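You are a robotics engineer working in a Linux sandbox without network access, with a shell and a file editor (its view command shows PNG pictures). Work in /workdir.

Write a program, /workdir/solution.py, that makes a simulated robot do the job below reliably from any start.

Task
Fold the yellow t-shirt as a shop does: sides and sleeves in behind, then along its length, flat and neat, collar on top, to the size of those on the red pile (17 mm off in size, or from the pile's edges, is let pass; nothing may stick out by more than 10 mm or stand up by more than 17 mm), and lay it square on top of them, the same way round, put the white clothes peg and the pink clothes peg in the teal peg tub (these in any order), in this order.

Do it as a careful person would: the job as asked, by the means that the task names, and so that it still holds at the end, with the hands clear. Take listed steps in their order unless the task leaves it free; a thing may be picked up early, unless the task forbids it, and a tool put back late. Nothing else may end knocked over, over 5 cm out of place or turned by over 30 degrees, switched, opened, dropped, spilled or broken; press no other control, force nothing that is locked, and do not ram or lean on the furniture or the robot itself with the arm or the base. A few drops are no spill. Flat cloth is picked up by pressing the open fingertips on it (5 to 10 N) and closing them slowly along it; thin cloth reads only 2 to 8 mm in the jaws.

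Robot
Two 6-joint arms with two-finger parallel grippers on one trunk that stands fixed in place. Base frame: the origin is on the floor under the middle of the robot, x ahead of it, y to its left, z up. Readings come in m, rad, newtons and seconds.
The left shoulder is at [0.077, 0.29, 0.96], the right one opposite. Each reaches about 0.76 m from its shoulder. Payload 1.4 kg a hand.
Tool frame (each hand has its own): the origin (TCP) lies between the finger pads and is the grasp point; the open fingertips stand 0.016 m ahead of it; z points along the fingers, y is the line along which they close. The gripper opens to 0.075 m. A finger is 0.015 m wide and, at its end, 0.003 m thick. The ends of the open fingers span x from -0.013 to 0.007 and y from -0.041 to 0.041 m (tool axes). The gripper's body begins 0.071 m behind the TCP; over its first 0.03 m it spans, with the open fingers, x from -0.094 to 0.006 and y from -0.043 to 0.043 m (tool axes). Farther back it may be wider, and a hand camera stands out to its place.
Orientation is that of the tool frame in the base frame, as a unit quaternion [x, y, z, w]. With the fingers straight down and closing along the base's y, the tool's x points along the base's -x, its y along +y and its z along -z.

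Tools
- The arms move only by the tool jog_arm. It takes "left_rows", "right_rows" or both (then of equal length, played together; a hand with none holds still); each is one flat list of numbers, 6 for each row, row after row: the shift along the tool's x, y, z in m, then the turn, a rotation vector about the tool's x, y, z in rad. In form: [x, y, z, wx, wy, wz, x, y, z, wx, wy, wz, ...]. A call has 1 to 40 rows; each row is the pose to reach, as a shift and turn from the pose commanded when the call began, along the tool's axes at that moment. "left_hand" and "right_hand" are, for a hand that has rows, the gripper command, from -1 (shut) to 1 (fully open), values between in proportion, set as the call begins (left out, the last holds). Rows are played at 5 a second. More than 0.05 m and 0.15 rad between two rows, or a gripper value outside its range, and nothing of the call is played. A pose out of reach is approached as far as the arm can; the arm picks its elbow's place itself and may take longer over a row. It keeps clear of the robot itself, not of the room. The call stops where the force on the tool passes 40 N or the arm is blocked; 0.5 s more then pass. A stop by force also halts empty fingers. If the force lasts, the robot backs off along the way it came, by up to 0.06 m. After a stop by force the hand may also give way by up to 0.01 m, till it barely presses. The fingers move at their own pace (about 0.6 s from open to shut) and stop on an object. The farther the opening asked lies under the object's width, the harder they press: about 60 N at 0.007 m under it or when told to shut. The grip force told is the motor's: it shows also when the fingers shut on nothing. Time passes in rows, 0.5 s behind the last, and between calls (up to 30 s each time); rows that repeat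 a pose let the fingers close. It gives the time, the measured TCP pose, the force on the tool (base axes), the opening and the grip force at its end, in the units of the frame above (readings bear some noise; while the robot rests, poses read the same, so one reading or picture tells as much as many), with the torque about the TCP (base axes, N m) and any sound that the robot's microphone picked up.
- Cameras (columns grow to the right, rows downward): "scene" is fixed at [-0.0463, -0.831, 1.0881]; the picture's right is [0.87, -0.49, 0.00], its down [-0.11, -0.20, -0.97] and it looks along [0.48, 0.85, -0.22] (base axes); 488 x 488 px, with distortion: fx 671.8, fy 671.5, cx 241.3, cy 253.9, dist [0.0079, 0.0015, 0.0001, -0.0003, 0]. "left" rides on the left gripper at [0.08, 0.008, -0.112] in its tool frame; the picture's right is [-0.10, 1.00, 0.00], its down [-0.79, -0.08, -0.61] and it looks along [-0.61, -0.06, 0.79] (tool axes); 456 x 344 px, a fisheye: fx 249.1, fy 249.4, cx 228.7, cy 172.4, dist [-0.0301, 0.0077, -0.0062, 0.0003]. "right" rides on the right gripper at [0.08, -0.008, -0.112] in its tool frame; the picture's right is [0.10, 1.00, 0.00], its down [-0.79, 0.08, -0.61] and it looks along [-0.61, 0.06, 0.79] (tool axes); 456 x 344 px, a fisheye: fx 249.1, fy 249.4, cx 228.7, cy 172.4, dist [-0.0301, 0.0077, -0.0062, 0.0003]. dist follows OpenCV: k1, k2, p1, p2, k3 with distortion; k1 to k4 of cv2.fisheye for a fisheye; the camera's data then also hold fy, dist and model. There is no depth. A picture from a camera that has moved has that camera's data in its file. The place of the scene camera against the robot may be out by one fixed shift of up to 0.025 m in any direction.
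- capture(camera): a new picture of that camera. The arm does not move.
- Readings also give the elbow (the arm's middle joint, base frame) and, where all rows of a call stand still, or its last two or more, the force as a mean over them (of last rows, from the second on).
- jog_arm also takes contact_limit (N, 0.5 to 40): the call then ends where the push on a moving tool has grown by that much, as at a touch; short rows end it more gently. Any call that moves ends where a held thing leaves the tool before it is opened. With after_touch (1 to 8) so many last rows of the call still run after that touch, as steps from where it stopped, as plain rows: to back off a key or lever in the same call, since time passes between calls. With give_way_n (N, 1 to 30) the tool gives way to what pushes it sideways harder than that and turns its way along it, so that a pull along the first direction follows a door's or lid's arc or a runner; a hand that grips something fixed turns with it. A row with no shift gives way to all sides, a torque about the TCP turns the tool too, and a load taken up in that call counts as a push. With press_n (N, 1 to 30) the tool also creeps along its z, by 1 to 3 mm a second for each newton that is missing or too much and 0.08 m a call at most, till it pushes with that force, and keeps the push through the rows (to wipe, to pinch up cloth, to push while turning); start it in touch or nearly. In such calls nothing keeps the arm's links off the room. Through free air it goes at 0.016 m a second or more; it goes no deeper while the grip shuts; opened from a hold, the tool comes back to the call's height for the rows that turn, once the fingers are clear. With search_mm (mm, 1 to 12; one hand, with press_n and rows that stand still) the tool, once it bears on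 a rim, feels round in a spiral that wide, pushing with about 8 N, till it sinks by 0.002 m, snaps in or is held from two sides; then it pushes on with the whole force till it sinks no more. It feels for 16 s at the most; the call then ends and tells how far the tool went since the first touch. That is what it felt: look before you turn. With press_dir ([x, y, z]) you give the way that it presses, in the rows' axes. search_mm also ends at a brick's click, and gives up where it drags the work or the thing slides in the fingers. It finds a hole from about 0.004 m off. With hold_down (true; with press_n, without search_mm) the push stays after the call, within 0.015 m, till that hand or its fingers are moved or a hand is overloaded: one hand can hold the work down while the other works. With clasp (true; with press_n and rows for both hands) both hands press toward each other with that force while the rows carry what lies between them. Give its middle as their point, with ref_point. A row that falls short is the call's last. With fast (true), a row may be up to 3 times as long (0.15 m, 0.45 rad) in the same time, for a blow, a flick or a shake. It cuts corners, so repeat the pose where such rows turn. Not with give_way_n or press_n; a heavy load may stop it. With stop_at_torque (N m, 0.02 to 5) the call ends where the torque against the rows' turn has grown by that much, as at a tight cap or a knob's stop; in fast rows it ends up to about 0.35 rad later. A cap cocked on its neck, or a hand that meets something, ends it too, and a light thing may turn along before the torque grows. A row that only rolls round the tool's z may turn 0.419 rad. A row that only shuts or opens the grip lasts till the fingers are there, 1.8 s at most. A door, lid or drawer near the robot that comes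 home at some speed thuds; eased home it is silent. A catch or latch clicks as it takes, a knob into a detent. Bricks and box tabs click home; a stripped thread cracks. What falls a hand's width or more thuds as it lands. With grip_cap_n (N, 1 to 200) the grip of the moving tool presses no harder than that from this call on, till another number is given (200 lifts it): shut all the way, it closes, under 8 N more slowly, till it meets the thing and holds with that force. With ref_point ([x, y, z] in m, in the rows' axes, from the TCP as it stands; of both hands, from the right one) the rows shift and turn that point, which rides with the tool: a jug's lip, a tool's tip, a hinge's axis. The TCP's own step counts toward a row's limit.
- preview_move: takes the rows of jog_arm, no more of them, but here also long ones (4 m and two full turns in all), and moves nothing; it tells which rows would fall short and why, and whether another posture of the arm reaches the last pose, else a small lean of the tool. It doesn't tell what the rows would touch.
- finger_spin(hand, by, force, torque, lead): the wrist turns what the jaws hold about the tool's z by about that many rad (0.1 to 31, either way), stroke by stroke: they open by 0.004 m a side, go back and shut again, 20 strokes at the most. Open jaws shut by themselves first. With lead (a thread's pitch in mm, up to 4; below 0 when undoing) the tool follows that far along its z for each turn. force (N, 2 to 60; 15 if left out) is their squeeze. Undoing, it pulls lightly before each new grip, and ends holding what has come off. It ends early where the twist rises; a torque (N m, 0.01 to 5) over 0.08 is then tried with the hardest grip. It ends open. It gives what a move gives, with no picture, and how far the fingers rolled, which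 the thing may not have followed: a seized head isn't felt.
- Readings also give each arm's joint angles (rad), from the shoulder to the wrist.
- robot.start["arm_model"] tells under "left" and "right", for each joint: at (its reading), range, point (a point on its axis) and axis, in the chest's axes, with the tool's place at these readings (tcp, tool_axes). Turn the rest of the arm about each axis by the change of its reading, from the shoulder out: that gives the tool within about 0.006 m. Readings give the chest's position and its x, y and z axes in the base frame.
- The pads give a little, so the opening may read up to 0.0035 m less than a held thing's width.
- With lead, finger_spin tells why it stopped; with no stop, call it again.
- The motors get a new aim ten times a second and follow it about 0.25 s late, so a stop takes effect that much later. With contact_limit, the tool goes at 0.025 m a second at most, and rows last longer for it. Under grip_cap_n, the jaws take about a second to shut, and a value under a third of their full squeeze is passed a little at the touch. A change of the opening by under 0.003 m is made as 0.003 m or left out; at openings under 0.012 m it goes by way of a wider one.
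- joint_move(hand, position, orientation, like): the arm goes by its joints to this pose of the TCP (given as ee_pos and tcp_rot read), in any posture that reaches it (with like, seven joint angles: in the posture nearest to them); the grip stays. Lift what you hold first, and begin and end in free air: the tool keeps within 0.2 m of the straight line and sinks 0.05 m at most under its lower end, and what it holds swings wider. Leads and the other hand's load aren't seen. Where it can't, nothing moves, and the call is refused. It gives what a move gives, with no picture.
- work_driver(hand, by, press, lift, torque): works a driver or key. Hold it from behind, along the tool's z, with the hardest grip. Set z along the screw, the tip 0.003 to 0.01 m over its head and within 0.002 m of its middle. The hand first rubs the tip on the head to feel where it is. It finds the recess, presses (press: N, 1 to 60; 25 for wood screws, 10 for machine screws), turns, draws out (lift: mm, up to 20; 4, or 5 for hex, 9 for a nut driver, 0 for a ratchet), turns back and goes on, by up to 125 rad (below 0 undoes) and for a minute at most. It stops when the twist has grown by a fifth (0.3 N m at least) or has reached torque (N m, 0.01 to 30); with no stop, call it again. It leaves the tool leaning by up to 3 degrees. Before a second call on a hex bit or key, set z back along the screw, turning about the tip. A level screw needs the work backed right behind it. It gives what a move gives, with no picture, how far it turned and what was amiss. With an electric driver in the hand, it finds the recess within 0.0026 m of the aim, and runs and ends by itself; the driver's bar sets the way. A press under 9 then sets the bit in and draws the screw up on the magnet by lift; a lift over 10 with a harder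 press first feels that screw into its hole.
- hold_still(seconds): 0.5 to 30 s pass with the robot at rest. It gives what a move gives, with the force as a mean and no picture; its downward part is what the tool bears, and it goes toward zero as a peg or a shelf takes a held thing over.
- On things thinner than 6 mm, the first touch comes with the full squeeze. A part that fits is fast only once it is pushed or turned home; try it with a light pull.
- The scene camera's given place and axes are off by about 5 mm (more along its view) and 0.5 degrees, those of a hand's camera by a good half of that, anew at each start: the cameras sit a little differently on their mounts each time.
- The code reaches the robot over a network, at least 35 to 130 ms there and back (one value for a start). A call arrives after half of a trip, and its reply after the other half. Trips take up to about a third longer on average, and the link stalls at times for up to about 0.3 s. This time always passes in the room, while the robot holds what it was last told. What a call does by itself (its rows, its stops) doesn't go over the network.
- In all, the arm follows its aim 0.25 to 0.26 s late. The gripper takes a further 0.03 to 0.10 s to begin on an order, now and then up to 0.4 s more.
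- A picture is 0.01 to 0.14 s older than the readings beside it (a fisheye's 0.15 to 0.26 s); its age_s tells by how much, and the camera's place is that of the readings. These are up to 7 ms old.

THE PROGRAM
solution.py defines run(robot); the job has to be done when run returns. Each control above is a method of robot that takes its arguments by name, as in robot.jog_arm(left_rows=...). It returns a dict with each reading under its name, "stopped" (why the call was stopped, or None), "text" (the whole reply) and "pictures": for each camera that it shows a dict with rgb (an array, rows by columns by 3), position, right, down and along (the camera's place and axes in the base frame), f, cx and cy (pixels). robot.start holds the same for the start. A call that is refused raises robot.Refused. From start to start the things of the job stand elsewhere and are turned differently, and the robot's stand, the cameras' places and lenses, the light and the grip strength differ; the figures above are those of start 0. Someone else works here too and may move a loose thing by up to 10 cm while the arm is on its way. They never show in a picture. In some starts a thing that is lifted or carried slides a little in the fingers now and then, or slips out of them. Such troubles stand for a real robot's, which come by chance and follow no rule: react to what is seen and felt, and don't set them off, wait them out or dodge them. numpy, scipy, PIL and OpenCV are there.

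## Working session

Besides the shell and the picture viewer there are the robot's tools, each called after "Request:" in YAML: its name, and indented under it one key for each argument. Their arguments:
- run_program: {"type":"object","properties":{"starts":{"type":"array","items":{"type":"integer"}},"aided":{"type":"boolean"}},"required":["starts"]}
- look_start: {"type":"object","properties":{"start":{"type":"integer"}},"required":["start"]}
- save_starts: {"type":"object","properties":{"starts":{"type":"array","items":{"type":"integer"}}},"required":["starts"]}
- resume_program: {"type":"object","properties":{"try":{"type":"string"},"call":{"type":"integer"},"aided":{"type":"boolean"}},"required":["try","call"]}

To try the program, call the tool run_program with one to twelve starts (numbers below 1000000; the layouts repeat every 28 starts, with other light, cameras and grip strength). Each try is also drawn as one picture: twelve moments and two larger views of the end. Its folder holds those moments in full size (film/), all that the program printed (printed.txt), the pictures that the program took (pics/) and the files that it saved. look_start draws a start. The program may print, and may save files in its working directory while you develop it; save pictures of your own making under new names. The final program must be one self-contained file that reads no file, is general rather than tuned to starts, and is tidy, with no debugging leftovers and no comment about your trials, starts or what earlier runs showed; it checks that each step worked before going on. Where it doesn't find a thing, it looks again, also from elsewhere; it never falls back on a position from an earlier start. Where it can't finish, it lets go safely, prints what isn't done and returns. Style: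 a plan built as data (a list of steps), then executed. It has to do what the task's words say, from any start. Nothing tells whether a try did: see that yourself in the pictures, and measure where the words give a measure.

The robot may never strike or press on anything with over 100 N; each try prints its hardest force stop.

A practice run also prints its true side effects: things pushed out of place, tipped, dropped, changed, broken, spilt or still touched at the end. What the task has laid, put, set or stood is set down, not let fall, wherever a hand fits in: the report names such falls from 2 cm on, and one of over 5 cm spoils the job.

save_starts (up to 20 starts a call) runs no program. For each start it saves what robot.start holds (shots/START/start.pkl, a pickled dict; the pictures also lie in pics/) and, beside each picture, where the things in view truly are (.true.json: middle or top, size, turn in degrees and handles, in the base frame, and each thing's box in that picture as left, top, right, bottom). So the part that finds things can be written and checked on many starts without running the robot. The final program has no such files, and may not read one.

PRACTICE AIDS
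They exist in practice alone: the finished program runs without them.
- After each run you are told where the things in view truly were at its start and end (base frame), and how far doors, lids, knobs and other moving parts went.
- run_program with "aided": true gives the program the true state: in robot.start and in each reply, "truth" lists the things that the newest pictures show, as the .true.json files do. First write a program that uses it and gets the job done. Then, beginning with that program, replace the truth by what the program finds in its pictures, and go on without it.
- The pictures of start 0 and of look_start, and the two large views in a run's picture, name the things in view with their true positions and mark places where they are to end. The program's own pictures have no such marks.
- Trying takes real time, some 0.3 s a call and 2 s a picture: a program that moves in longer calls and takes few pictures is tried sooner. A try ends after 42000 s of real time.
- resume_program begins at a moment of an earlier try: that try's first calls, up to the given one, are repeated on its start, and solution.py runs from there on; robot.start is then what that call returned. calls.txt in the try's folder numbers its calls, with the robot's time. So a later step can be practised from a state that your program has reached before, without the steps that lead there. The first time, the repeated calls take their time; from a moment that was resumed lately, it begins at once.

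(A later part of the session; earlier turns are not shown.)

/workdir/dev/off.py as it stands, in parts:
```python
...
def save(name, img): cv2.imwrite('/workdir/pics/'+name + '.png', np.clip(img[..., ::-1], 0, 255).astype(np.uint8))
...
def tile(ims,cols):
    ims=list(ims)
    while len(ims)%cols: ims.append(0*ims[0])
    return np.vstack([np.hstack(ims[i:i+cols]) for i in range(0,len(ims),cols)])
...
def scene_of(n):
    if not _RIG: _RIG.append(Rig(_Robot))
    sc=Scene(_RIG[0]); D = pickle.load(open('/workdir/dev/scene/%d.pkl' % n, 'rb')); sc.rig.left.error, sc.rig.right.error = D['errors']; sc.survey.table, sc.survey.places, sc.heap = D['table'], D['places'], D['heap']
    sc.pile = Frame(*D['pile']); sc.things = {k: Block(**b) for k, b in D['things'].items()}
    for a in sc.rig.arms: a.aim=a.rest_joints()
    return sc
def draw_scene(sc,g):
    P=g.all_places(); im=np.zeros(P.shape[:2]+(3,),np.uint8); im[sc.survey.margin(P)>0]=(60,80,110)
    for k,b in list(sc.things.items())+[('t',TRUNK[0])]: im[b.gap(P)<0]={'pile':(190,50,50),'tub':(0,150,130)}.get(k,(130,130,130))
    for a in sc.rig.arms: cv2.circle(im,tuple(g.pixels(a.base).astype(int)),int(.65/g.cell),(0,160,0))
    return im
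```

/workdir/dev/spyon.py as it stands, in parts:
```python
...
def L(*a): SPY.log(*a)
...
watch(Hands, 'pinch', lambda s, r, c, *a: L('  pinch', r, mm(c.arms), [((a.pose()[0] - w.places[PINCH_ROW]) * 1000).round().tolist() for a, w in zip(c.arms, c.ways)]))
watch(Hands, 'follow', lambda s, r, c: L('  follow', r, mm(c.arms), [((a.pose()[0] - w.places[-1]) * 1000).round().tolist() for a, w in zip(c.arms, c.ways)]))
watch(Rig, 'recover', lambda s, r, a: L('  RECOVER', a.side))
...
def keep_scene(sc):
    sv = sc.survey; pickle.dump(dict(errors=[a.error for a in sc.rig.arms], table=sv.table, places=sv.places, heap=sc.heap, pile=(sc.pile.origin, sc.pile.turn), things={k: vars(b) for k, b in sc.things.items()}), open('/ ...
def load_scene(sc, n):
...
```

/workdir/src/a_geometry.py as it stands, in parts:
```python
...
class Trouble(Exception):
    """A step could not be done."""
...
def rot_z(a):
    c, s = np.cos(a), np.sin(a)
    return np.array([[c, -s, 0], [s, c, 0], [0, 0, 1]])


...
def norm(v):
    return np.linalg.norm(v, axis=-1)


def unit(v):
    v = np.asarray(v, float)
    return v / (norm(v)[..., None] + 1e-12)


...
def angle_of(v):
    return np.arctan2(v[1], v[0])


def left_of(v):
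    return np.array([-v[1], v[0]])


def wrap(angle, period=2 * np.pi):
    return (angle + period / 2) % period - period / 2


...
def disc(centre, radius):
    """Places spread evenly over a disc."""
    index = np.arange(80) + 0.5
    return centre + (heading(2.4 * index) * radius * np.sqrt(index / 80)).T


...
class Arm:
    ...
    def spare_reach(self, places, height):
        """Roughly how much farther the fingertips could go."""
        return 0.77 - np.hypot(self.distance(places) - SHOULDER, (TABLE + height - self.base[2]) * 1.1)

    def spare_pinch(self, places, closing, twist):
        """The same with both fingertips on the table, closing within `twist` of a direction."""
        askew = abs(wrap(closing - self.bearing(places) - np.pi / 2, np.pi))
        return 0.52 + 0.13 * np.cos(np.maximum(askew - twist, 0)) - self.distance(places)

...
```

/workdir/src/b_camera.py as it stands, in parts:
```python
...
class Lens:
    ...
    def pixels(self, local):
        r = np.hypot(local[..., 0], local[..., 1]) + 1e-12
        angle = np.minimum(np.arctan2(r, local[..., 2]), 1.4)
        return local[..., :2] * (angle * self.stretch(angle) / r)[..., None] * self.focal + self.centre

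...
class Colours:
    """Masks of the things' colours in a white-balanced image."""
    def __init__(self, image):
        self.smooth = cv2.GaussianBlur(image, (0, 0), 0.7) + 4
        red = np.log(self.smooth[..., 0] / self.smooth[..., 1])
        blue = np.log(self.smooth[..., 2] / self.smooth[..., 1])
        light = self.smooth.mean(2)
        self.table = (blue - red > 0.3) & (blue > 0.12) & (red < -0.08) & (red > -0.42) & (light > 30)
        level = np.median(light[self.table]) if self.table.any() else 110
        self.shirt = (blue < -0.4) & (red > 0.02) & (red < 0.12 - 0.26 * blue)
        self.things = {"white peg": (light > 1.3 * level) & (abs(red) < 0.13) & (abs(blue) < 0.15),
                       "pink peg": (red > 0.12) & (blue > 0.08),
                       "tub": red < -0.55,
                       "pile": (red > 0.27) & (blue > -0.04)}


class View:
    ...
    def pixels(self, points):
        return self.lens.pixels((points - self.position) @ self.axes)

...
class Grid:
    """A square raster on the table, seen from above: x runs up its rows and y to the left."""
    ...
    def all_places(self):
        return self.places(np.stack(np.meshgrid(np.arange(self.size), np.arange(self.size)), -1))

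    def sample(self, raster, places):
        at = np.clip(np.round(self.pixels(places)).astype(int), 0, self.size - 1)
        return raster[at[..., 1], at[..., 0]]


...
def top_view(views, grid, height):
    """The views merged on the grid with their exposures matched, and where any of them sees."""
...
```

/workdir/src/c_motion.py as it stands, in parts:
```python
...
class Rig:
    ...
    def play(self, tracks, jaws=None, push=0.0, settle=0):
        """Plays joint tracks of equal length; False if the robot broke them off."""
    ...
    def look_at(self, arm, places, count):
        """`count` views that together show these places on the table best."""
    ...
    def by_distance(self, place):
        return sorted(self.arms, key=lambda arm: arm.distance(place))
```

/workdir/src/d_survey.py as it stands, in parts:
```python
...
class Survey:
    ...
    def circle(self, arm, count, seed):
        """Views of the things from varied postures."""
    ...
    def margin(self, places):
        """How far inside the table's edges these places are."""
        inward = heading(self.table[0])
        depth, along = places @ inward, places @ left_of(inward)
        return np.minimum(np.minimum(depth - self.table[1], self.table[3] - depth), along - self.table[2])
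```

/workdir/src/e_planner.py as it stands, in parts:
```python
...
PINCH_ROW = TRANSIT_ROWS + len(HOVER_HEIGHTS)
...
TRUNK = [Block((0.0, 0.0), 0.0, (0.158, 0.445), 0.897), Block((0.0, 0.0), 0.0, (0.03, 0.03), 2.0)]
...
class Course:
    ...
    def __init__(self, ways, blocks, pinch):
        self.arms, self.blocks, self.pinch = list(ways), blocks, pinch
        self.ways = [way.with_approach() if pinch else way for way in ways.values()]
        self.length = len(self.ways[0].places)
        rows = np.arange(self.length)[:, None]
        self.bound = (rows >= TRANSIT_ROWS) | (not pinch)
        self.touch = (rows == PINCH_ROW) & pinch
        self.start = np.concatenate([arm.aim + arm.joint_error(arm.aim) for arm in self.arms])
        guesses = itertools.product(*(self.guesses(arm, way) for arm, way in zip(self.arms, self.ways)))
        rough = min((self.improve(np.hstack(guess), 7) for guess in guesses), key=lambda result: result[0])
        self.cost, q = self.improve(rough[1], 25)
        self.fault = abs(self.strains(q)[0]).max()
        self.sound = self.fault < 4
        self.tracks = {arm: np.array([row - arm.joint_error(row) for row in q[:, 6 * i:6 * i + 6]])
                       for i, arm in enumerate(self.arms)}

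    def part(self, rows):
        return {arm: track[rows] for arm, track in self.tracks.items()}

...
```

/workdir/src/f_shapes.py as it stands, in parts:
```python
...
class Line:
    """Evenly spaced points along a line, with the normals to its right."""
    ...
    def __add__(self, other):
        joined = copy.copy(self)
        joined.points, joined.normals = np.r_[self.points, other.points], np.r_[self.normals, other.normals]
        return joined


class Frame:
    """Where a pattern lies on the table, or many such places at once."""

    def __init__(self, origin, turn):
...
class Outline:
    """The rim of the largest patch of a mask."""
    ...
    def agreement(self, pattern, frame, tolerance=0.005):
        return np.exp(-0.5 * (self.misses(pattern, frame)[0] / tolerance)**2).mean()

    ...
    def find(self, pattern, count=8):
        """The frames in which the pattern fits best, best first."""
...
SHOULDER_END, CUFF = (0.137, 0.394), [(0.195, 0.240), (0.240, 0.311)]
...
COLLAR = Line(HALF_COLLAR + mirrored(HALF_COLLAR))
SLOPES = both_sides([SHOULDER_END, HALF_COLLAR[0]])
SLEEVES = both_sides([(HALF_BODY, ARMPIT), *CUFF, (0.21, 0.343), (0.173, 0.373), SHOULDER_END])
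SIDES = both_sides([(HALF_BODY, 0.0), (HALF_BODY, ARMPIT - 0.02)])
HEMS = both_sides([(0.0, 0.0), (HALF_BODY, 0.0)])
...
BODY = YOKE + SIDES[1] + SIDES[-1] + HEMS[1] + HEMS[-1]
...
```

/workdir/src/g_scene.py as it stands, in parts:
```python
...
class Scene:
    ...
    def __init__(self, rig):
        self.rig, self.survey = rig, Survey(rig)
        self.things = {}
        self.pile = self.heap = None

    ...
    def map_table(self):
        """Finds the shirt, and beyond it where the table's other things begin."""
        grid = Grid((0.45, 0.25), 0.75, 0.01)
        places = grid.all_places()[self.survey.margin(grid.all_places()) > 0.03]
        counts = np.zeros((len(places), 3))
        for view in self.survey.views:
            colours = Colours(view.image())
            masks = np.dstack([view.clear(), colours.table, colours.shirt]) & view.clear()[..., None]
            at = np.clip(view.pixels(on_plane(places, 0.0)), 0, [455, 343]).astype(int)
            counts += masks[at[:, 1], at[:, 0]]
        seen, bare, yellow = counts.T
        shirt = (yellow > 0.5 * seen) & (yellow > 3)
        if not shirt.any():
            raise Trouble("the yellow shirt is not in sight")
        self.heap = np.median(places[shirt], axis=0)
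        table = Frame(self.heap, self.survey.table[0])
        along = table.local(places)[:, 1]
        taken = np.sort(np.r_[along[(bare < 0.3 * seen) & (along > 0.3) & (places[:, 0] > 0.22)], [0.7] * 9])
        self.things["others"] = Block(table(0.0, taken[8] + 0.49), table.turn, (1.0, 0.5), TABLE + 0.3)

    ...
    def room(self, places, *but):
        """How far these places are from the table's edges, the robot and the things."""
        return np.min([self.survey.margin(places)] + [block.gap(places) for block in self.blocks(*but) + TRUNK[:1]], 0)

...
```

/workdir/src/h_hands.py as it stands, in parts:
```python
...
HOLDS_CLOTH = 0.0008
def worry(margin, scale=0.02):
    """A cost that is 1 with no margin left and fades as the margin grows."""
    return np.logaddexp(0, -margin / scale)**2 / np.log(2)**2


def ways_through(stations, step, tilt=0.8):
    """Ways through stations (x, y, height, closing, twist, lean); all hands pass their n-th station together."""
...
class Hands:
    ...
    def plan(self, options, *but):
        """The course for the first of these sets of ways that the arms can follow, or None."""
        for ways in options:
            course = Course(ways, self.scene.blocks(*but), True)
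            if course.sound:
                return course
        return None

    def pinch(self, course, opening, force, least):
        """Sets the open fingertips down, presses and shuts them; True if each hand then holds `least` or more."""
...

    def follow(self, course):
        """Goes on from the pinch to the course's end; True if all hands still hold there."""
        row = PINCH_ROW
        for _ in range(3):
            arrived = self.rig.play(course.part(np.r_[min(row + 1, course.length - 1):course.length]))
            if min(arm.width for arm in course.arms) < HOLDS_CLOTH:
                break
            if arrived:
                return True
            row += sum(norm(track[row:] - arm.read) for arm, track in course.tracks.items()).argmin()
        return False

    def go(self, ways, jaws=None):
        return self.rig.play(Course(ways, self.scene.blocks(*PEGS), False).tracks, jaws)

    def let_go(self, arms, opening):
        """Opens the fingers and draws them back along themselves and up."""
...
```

```bash
cd /workdir && cat > /tmp/a.py <<'E'
exec(open('/workdir/dev/off.py').read())
ims=[]
for n in sorted(int(os.path.basename(f)[:-4]) for f in glob.glob('dev/scene/*.pkl')):
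    sc=scene_of(n); g=Grid((.45,.15),.65,.005); im=draw_scene(sc,g)
    cv2.circle(im,tuple(g.pixels(sc.heap).astype(int)),20,(230,210,40),1)
    cv2.arrowedLine(im,tuple(g.pixels(sc.pile.origin).astype(int)),tuple(g.pixels(sc.pile(0,.1)).astype(int)),(255,255,255),1)
    cv2.putText(im,str(n),(5,20),0,.6,(255,255,255),2); ims.append(im[:225])
save('tmp',tile(ims,6))
E
python3 /tmp/a.py
```

```text
(no output)
```

View /workdir/pics/tmp.png

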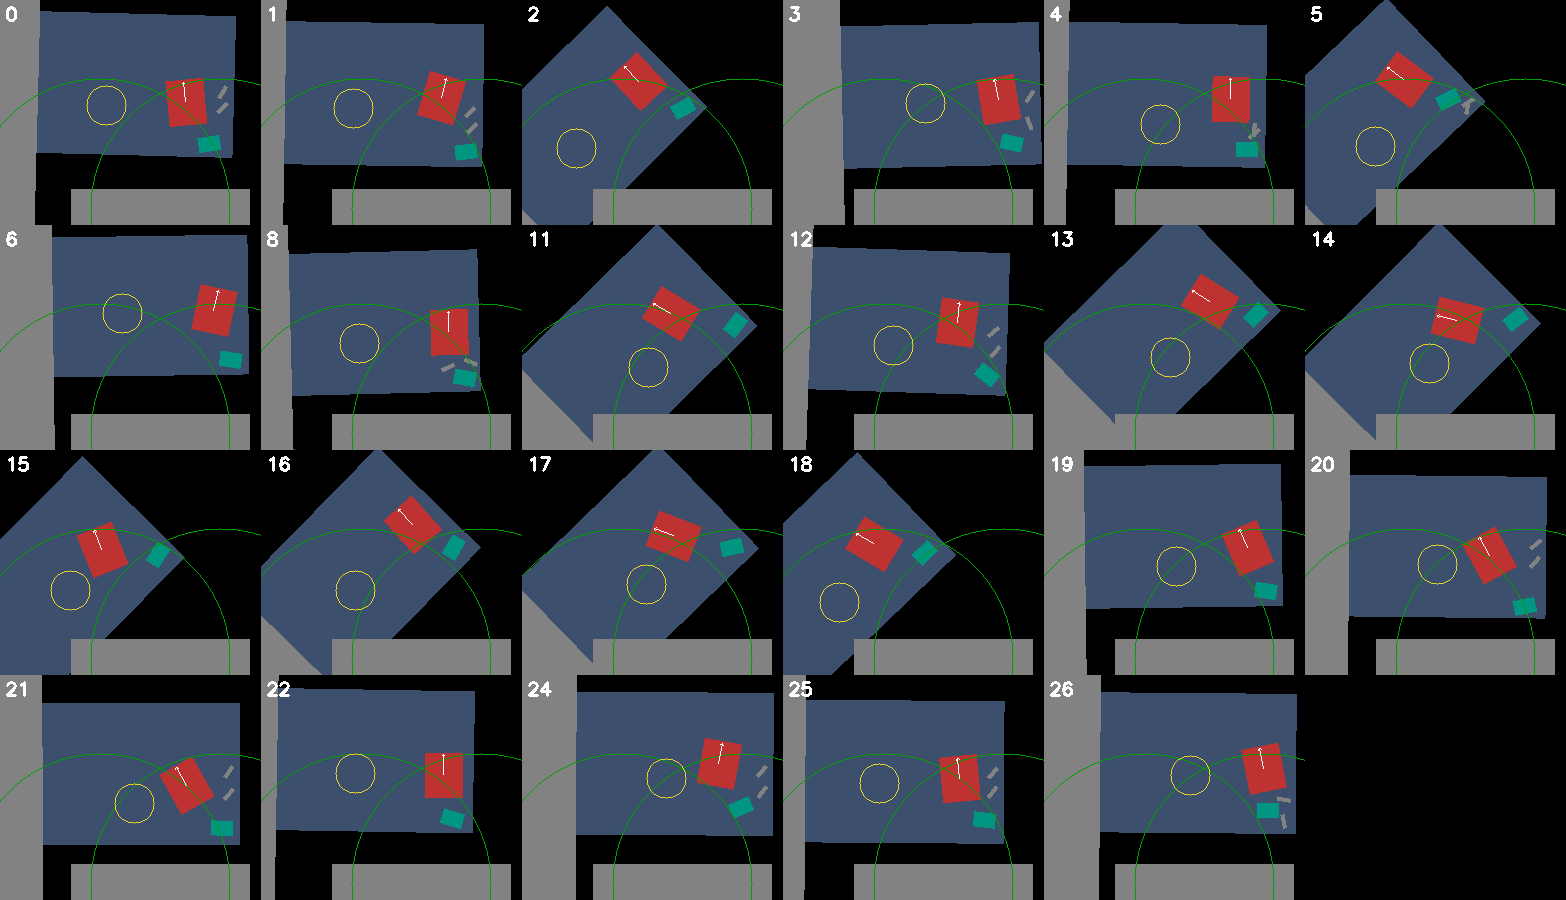

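View /workdir/start0/pics/000_scene.png

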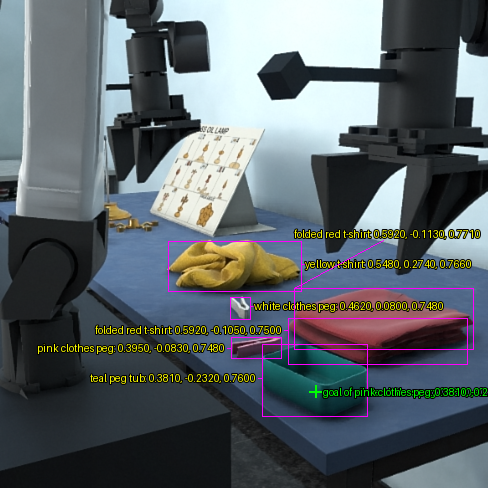

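```bash
cd /workdir
python3 - <<'E'
import re
p='/workdir/src/h_hands.py'; s=open(p).read()
a=s.index('    def follow(self, course):'); b=s.index('    def go(self')
s=s[:a]+'''    def advance(self, course, row):
        """Plays the course forward or backward to this row; False if the robot broke off."""
        rows = np.linspace(course.row, row, abs(row - course.row) + 1).round().astype(int)
        arrived = len(rows) == 1 or self.rig.play(course.part(rows[1:]))
        off = sum(norm(track - arm.read) for arm, track in course.part(rows).items())
        course.row = row if arrived else rows[off.argmin()]
        return arrived

    def follow(self, course, row=-1):
        """Goes on along the course as long as all hands hold; True if they still do at this row."""
        for _ in range(3):
            arrived = self.advance(course, row % course.length)
            if min(arm.width for arm in course.arms) < HOLDS_CLOTH:
                break
            if arrived:
                return True
        return False

    def set_down(self, course, row, opening):
        """Takes whatever is still held to a row at which the course is low, and lets go there."""
        any(self.advance(course, row % course.length) for _ in range(3))
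        self.let_go(course.arms, opening)

'''+s[b:]
open(p,'w').write(s)
p='/workdir/src/e_planner.py'; s=open(p).read()
s=s.replace("        self.length = len(self.ways[0].places)\n","        self.length, self.row = len(self.ways[0].places), PINCH_ROW * pinch\n")
open(p,'w').write(s)
p='/workdir/src/b_camera.py'; s=open(p).read()
s=s.replace('''        self.things = {"white''','''        self.print = (blue < -0.3) & (red > 0.17 - 0.26 * blue)
        self.things = {"white''')
open(p,'w').write(s)
E
cat > src/i_sight.py <<'E'
# ---------------------------------------------------------------- seeing the shirt

FLANKS = {side: SLOPES[side] + SLEEVES[side] + SIDES[side] for side in (1, -1)}
WHOLE_SHIRT = BODY + SLEEVES[1] + SLEEVES[-1]


class Grip:
    """Where cloth is to be pinched, the direction of closing, and by how much that may be off."""

    def __init__(self, place, closing, twist):
        self.place, self.closing, self.twist = place, closing, twist


class Sight:
    """The shirt from above: its outline, and where the print on its chest shows."""

    def __init__(self, outline, colours):
        self.outline = outline
        inside = ndimage.binary_erosion(outline.mask, iterations=4)
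        self.print = outline.grid.all_places()[ndimage.binary_opening(colours.print & inside)]

    def face_up(self, frame):
        return (norm(self.print - frame(0.0, 0.29)) < 0.08).sum() * self.outline.grid.cell**2 > 3e-4

    def pose(self):
        """The frame in which the flat shirt explains most of the outline."""
        frames = [frame for pattern in (BODY, *FLANKS.values()) for frame in self.outline.find(pattern, 5)]
        return max(frames, key=lambda frame: self.shows(WHOLE_SHIRT, frame))

    def shows(self, pattern, frame):
        return self.outline.agreement(pattern, frame, 0.008)

    def edge_grip(self, index, twist, depth=0.013):
        """A grip across the rim at one of its points."""
        points = self.outline.points
        along = points[(index + 7) % len(points)] - points[index - 7]
        inward = left_of(unit(along))
        return Grip(points[index] + depth * inward, angle_of(inward), twist)

    def grip_near(self, place, twist):
        return self.edge_grip(norm(self.outline.points - place).argmin(), twist)

    def grip_far_from(self, place):
        return self.edge_grip(norm(self.outline.points - place).argmax(), 0.7, 0.015)


class Eyes:
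    """Looks for the shirt where it is expected, and farther afield till all of it is seen."""

    def __init__(self, rig, scene):
        self.rig, self.scene = rig, scene

    def look(self, height=0.005):
        places, views = self.scene.shirt, []
        centre = places.mean(0)
        for _ in range(5):
            size = norm(places - places.mean(0)).max()
            views += self.rig.look_at(self.rig.by_distance(places.mean(0))[0], places, 1 + min(int(size / 0.11), 3))
            grid = Grid(centre, 0.45, 0.0015)
            image, seen = top_view(views, grid, height)
            colours, everywhere = Colours(image), grid.all_places()
            on_table = (self.scene.survey.margin(everywhere) > -0.02) & (self.scene.things["others"].gap(everywhere) > -0.03)
            mask = ndimage.binary_opening(colours.shirt & seen & on_table, iterations=2)
            if mask.sum() * grid.cell**2 < 0.004:
                places = everywhere[on_table][::2001]
                continue
            outline = Outline(mask, grid)
            cut = outline.points[~grid.sample(ndimage.binary_erosion(seen, iterations=5), outline.points)]
            if not len(cut):
                self.scene.shirt = (outline.points + 0.03 * outline.normals)[::10]
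                return Sight(outline, colours)
            places, centre = disc(cut[len(cut) // 2], 0.1), outline.centre
        raise Trouble("the yellow shirt is not to be seen")


E
cat > src/j_spread.py <<'E'
# ---------------------------------------------------------------- spreading the shirt

ALONG, FOLD_LINE = np.pi / 2, 0.118


class Lay:
    """A way to hang the shirt up and draw it out over the table, along the x of a frame.

    In that frame, `hands` tells where each hand ends, `cloth` what the shirt then covers, and `then` which
    pinches (hand, place, closing, twist) have to be within reach afterwards.
    """

    def __init__(self, hands, cloth, then):
        self.hands, self.cloth, self.then = {side: np.array(p) for side, p in hands.items()}, np.array(cloth), then
        self.depth = np.mean([p[0] for p in self.hands.values()]) - self.cloth[:, 0].min()
        self.travel = np.array([self.depth + 0.06, 0.0])

    def frames(self, scene, arms):
        """The best places on the table for it, best first."""
        spots = scene.spots(0.0125, np.arange(0, 2 * np.pi, 0.08))
        cost = np.zeros(len(spots.turn))
        for place in self.cloth:
            cost += worry(scene.room(spots(place)) - 0.025, 0.008)
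            spots, cost = spots[cost < 30], cost[cost < 30]
        cost += worry(scene.room(spots(self.cloth[self.cloth[:, 0].argmin()] - (0.06, 0.0))), 0.008)
        for side, end in self.hands.items():
            for place, height in ((spots(end), 0.0), (spots(end - self.travel), self.depth)):
                cost += worry(arms[side].spare_reach(place, height) - 0.03, 0.01) + worry(TRUNK[0].gap(place) - 0.07)
                cost += worry(scene.things["others"].gap(place) - 0.06)
        for side, place, closing, twist in self.then:
            cost += worry(arms[side].spare_pinch(spots(place), spots.turn + closing, twist) - 0.01)
        if len(self.hands) == 2:
            gap = spots(self.hands["left"]) - spots(self.hands["right"])
            cost += worry(gap[:, 1] - 0.1)
        for _ in range(5 if len(cost) else 0):
            frame = spots[cost.argmin()]
            cost[(norm(spots.origin - frame.origin) < 0.03) & (abs(wrap(spots.turn - frame.turn)) < 0.13)] = np.inf
            yield frame

    def ways(self, grips, frame):
        taken = np.array([grip.place for grip in grips.values()])
        ends = np.array([frame(self.hands[arm.side]) for arm in grips])
        starts = ends - self.travel @ frame.axes
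        turn = wrap(angle_of(ends[0] - ends[-1]) - angle_of(taken[0] - taken[-1]))
        twist, stations = 0.4 if len(grips) == 2 else 9.0, {}
        for (arm, grip), start, end in zip(grips.items(), starts, ends):
            offsets = grip.place - taken.mean(0), rot_z(-turn)[:2, :2] @ (start - starts.mean(0))
            rows = [(*grip.place, height, grip.closing, grip.twist, 0) for height in (-0.003, 0.05)]
            for share, height in ((0.25, 0.65 * self.depth), (0.6, self.depth + 0.03), (1.0, self.depth + 0.03)):
                place = (1 - share) * taken.mean(0) + share * starts.mean(0)
                place += rot_z(share * turn)[:2, :2] @ ((1 - share) * offsets[0] + share * offsets[1])
                rows.append((*place, height, grip.closing + share * turn, twist, 0))
            stations[arm] = rows + [(*place, height, grip.closing + turn, twist, 0) for place, height in
                                    ((start, self.depth - 0.03), (end - 0.12 * frame.across, 0.06), (end, 0.012))]
        return ways_through(stations, 0.048)


def one_hand_lay(side, takes_held_end, takes_far_end):
    cloth = [(0.0, 0.0), (-0.15, 0.04), (-0.3, 0.08), (-0.45, 0.08), (-0.51, 0.0), (-0.45, -0.08), (-0.3, -0.08),
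             (-0.15, -0.04)]
    return Lay({side: (0.0, 0.0)}, cloth, [(takes_held_end, (-0.02, 0.0), 0.0, 1.0)]
               + [(takes_far_end, (-0.47, y), 0.0, 0.7) for y in (-0.06, 0.06)])


def diagonal_lay(span):
    cloth = [(0.0, 0.0), (-0.13, 0.02), (-0.22, 0.07), (-0.28, 0.15), (-0.3, 0.25), (-0.295, 0.38), (0.0, span)]
    return Lay({"right": (0.0, 0.0), "left": (0.0, span)}, cloth,
               [("right", (-0.28, 0.23), 0.0, 0.7), ("right", (-0.14, 0.03), 1.0, 0.7), ("left", (0.0, span), 0.0, 2.0)])


def side_lay(shoulder, hem, then):
    cloth = [(shoulder[0] + 0.01, 0.4), (0.05, 0.437), (-0.05, 0.437), (-0.137, 0.394), (-0.24, 0.311), (-0.159, 0.0),
             (hem[0] + 0.01, 0.0)]
    return Lay({"right": shoulder, "left": hem}, cloth, then)


FOLD_POINTS = {"right": (-FOLD_LINE, 0.391), "left": (-FOLD_LINE, 0.012)}
BEFORE_FOLDING = [(side, place, ALONG, 0.4) for side, place in FOLD_POINTS.items()]
SIDE_LAY = side_lay((0.125, 0.388), (0.149, 0.010), BEFORE_FOLDING)
FOLDING_LAY = side_lay((FOLD_LINE, 0.391), (FOLD_LINE, 0.012),
                       [("left", (-0.226, 0.313), 0.6, 0.5), ("left", (-0.147, 0.014), 0.0, 0.9),
                        ("right", (0.08, 0.4), 0.9, 0.4)])


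class Spreader:
    """Hangs the shirt up and lays it out, again and again, till it lies flat and face up."""

    def __init__(self, rig, scene, hands, eyes):
        self.rig, self.scene, self.hands, self.eyes = rig, scene, hands, eyes
        self.laid = None

    def hang(self, grips, lay):
        """Does one lay; False if the arms cannot reach."""
        if min(arm.spare_pinch(grip.place, 0.0, 2.0) for arm, grip in grips.items()) < -0.025:
            return False
        for frame in lay.frames(self.scene, {arm.side: arm for arm in self.rig.arms}):
            course = self.hands.plan([lay.ways(grips, frame)])
            if course:
                if self.hands.pinch(course, 0.04, 7.0, HOLDS_CLOTH):
                    self.laid = frame if self.hands.follow(course) else None
                    self.hands.set_down(course, -1, 0.03)
                    self.scene.shirt = frame(Line(np.r_[lay.cloth, lay.cloth[:1]], 0.03).widened(0.04))
                return True
        return False

    def side_grips(self, sight, frame, side):
        shoulder = sight.grip_near(frame(side * 0.13, 0.398), 0.4)
        corner = sight.edge_grip(norm(sight.outline.points - frame(side * 0.19, -0.04)).argmin(), 0.8, 0.015)
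        return {self.rig.right: shoulder, self.rig.left: corner}

    def moves(self, sight, frame, drawn):
        """What could be done next, the most promising first: a name, the grips and the lay."""
        left, right = self.rig.arms
        sides = [side for side in ((1, -1) if sight.face_up(frame) else (-1, 1))
                 if max(sight.shows(FLANKS[side], frame), sight.shows(BODY, frame)) > 0.6]
        for side in sides:
            yield "side", self.side_grips(sight, frame, side), SIDE_LAY
        for side in sides:
            yield "end", {left: sight.grip_near(frame(side * CUFF[1][0], CUFF[1][1]), 0.7)}, one_hand_lay("left", "right", "left")
        if self.laid and drawn in ("any", "end"):
            far = sight.grip_far_from(self.laid.origin)
            ends = sorted([far, sight.grip_far_from(far.place)], key=lambda grip: grip.place[1])
            span = norm(ends[0].place - ends[1].place)
            if drawn == "end" and span > 0.4:
                yield "ends", {right: ends[0], left: ends[1]}, diagonal_lay(span)
            takers = ("left", "right") if self.is_hem(sight, far) else ("right", "left")
            yield "end", {left: far}, one_hand_lay("left", *takers)
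        for arm in self.rig.arms:
            for grip in (sight.grip_far_from(sight.outline.centre), sight.grip_near(arm.base[:2] + (0.35, 0.0), 1.0)):
                yield "any", {arm: grip}, one_hand_lay(arm.side, "left", "left")

    def spread(self):
        drawn = None
        for _ in range(MOST_LAYS):
            sight = self.eyes.look()
            frame = sight.pose()
            if drawn == "side" and sight.face_up(frame) and sight.shows(FLANKS[-1] + HEMS[-1] + COLLAR, frame) > 0.7:
                return sight, frame
            drawn = next((name for name, grips, lay in self.moves(sight, frame, drawn) if self.hang(grips, lay)), None)
            if drawn is None:
                raise Trouble("the shirt is out of reach")
        raise Trouble("the shirt could not be spread out")


E
python3 - <<'E'
p='/workdir/src/f_shapes.py'; s=open(p).read()
s=s.replace('''        return joined

''','''        return joined

    def widened(self, by):
        return self.points + by * self.normals

''',1)
open(p,'w').write(s)
p='/workdir/src/g_scene.py'; s=open(p).read()
s=s.replace("self.pile = self.heap = None","self.pile = self.shirt = None")
s=s.replace('''        self.heap = np.median(places[shirt], axis=0)
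        table = Frame(self.heap, self.survey.table[0])
''','''        table = Frame(np.median(places[shirt], axis=0), self.survey.table[0])
        self.shirt = disc(table.origin, 0.17)
''')
open(p,'w').write(s)
for p in ('dev/spyon.py','dev/off.py'):
    s=open('/workdir/'+p).read()
    s=s.replace("heap=sc.heap","heap=sc.shirt.mean(0)").replace("sc.heap = D['table'], D['places'], D['heap']","sc.shirt = D['table'], D['places'], disc(D['heap'], .17)")
    s=s.replace("lambda s, r, c: L('  follow'","lambda s, r, c, *a: L('  follow'")
    open('/workdir/'+p,'w').write(s)
E
git mv 2>/dev/null; mv src/k_pegs.py src/m_pegs.py; python3 dev/sheet.py 'runs/028*/look1.png' 6 250
```

```text
12
```

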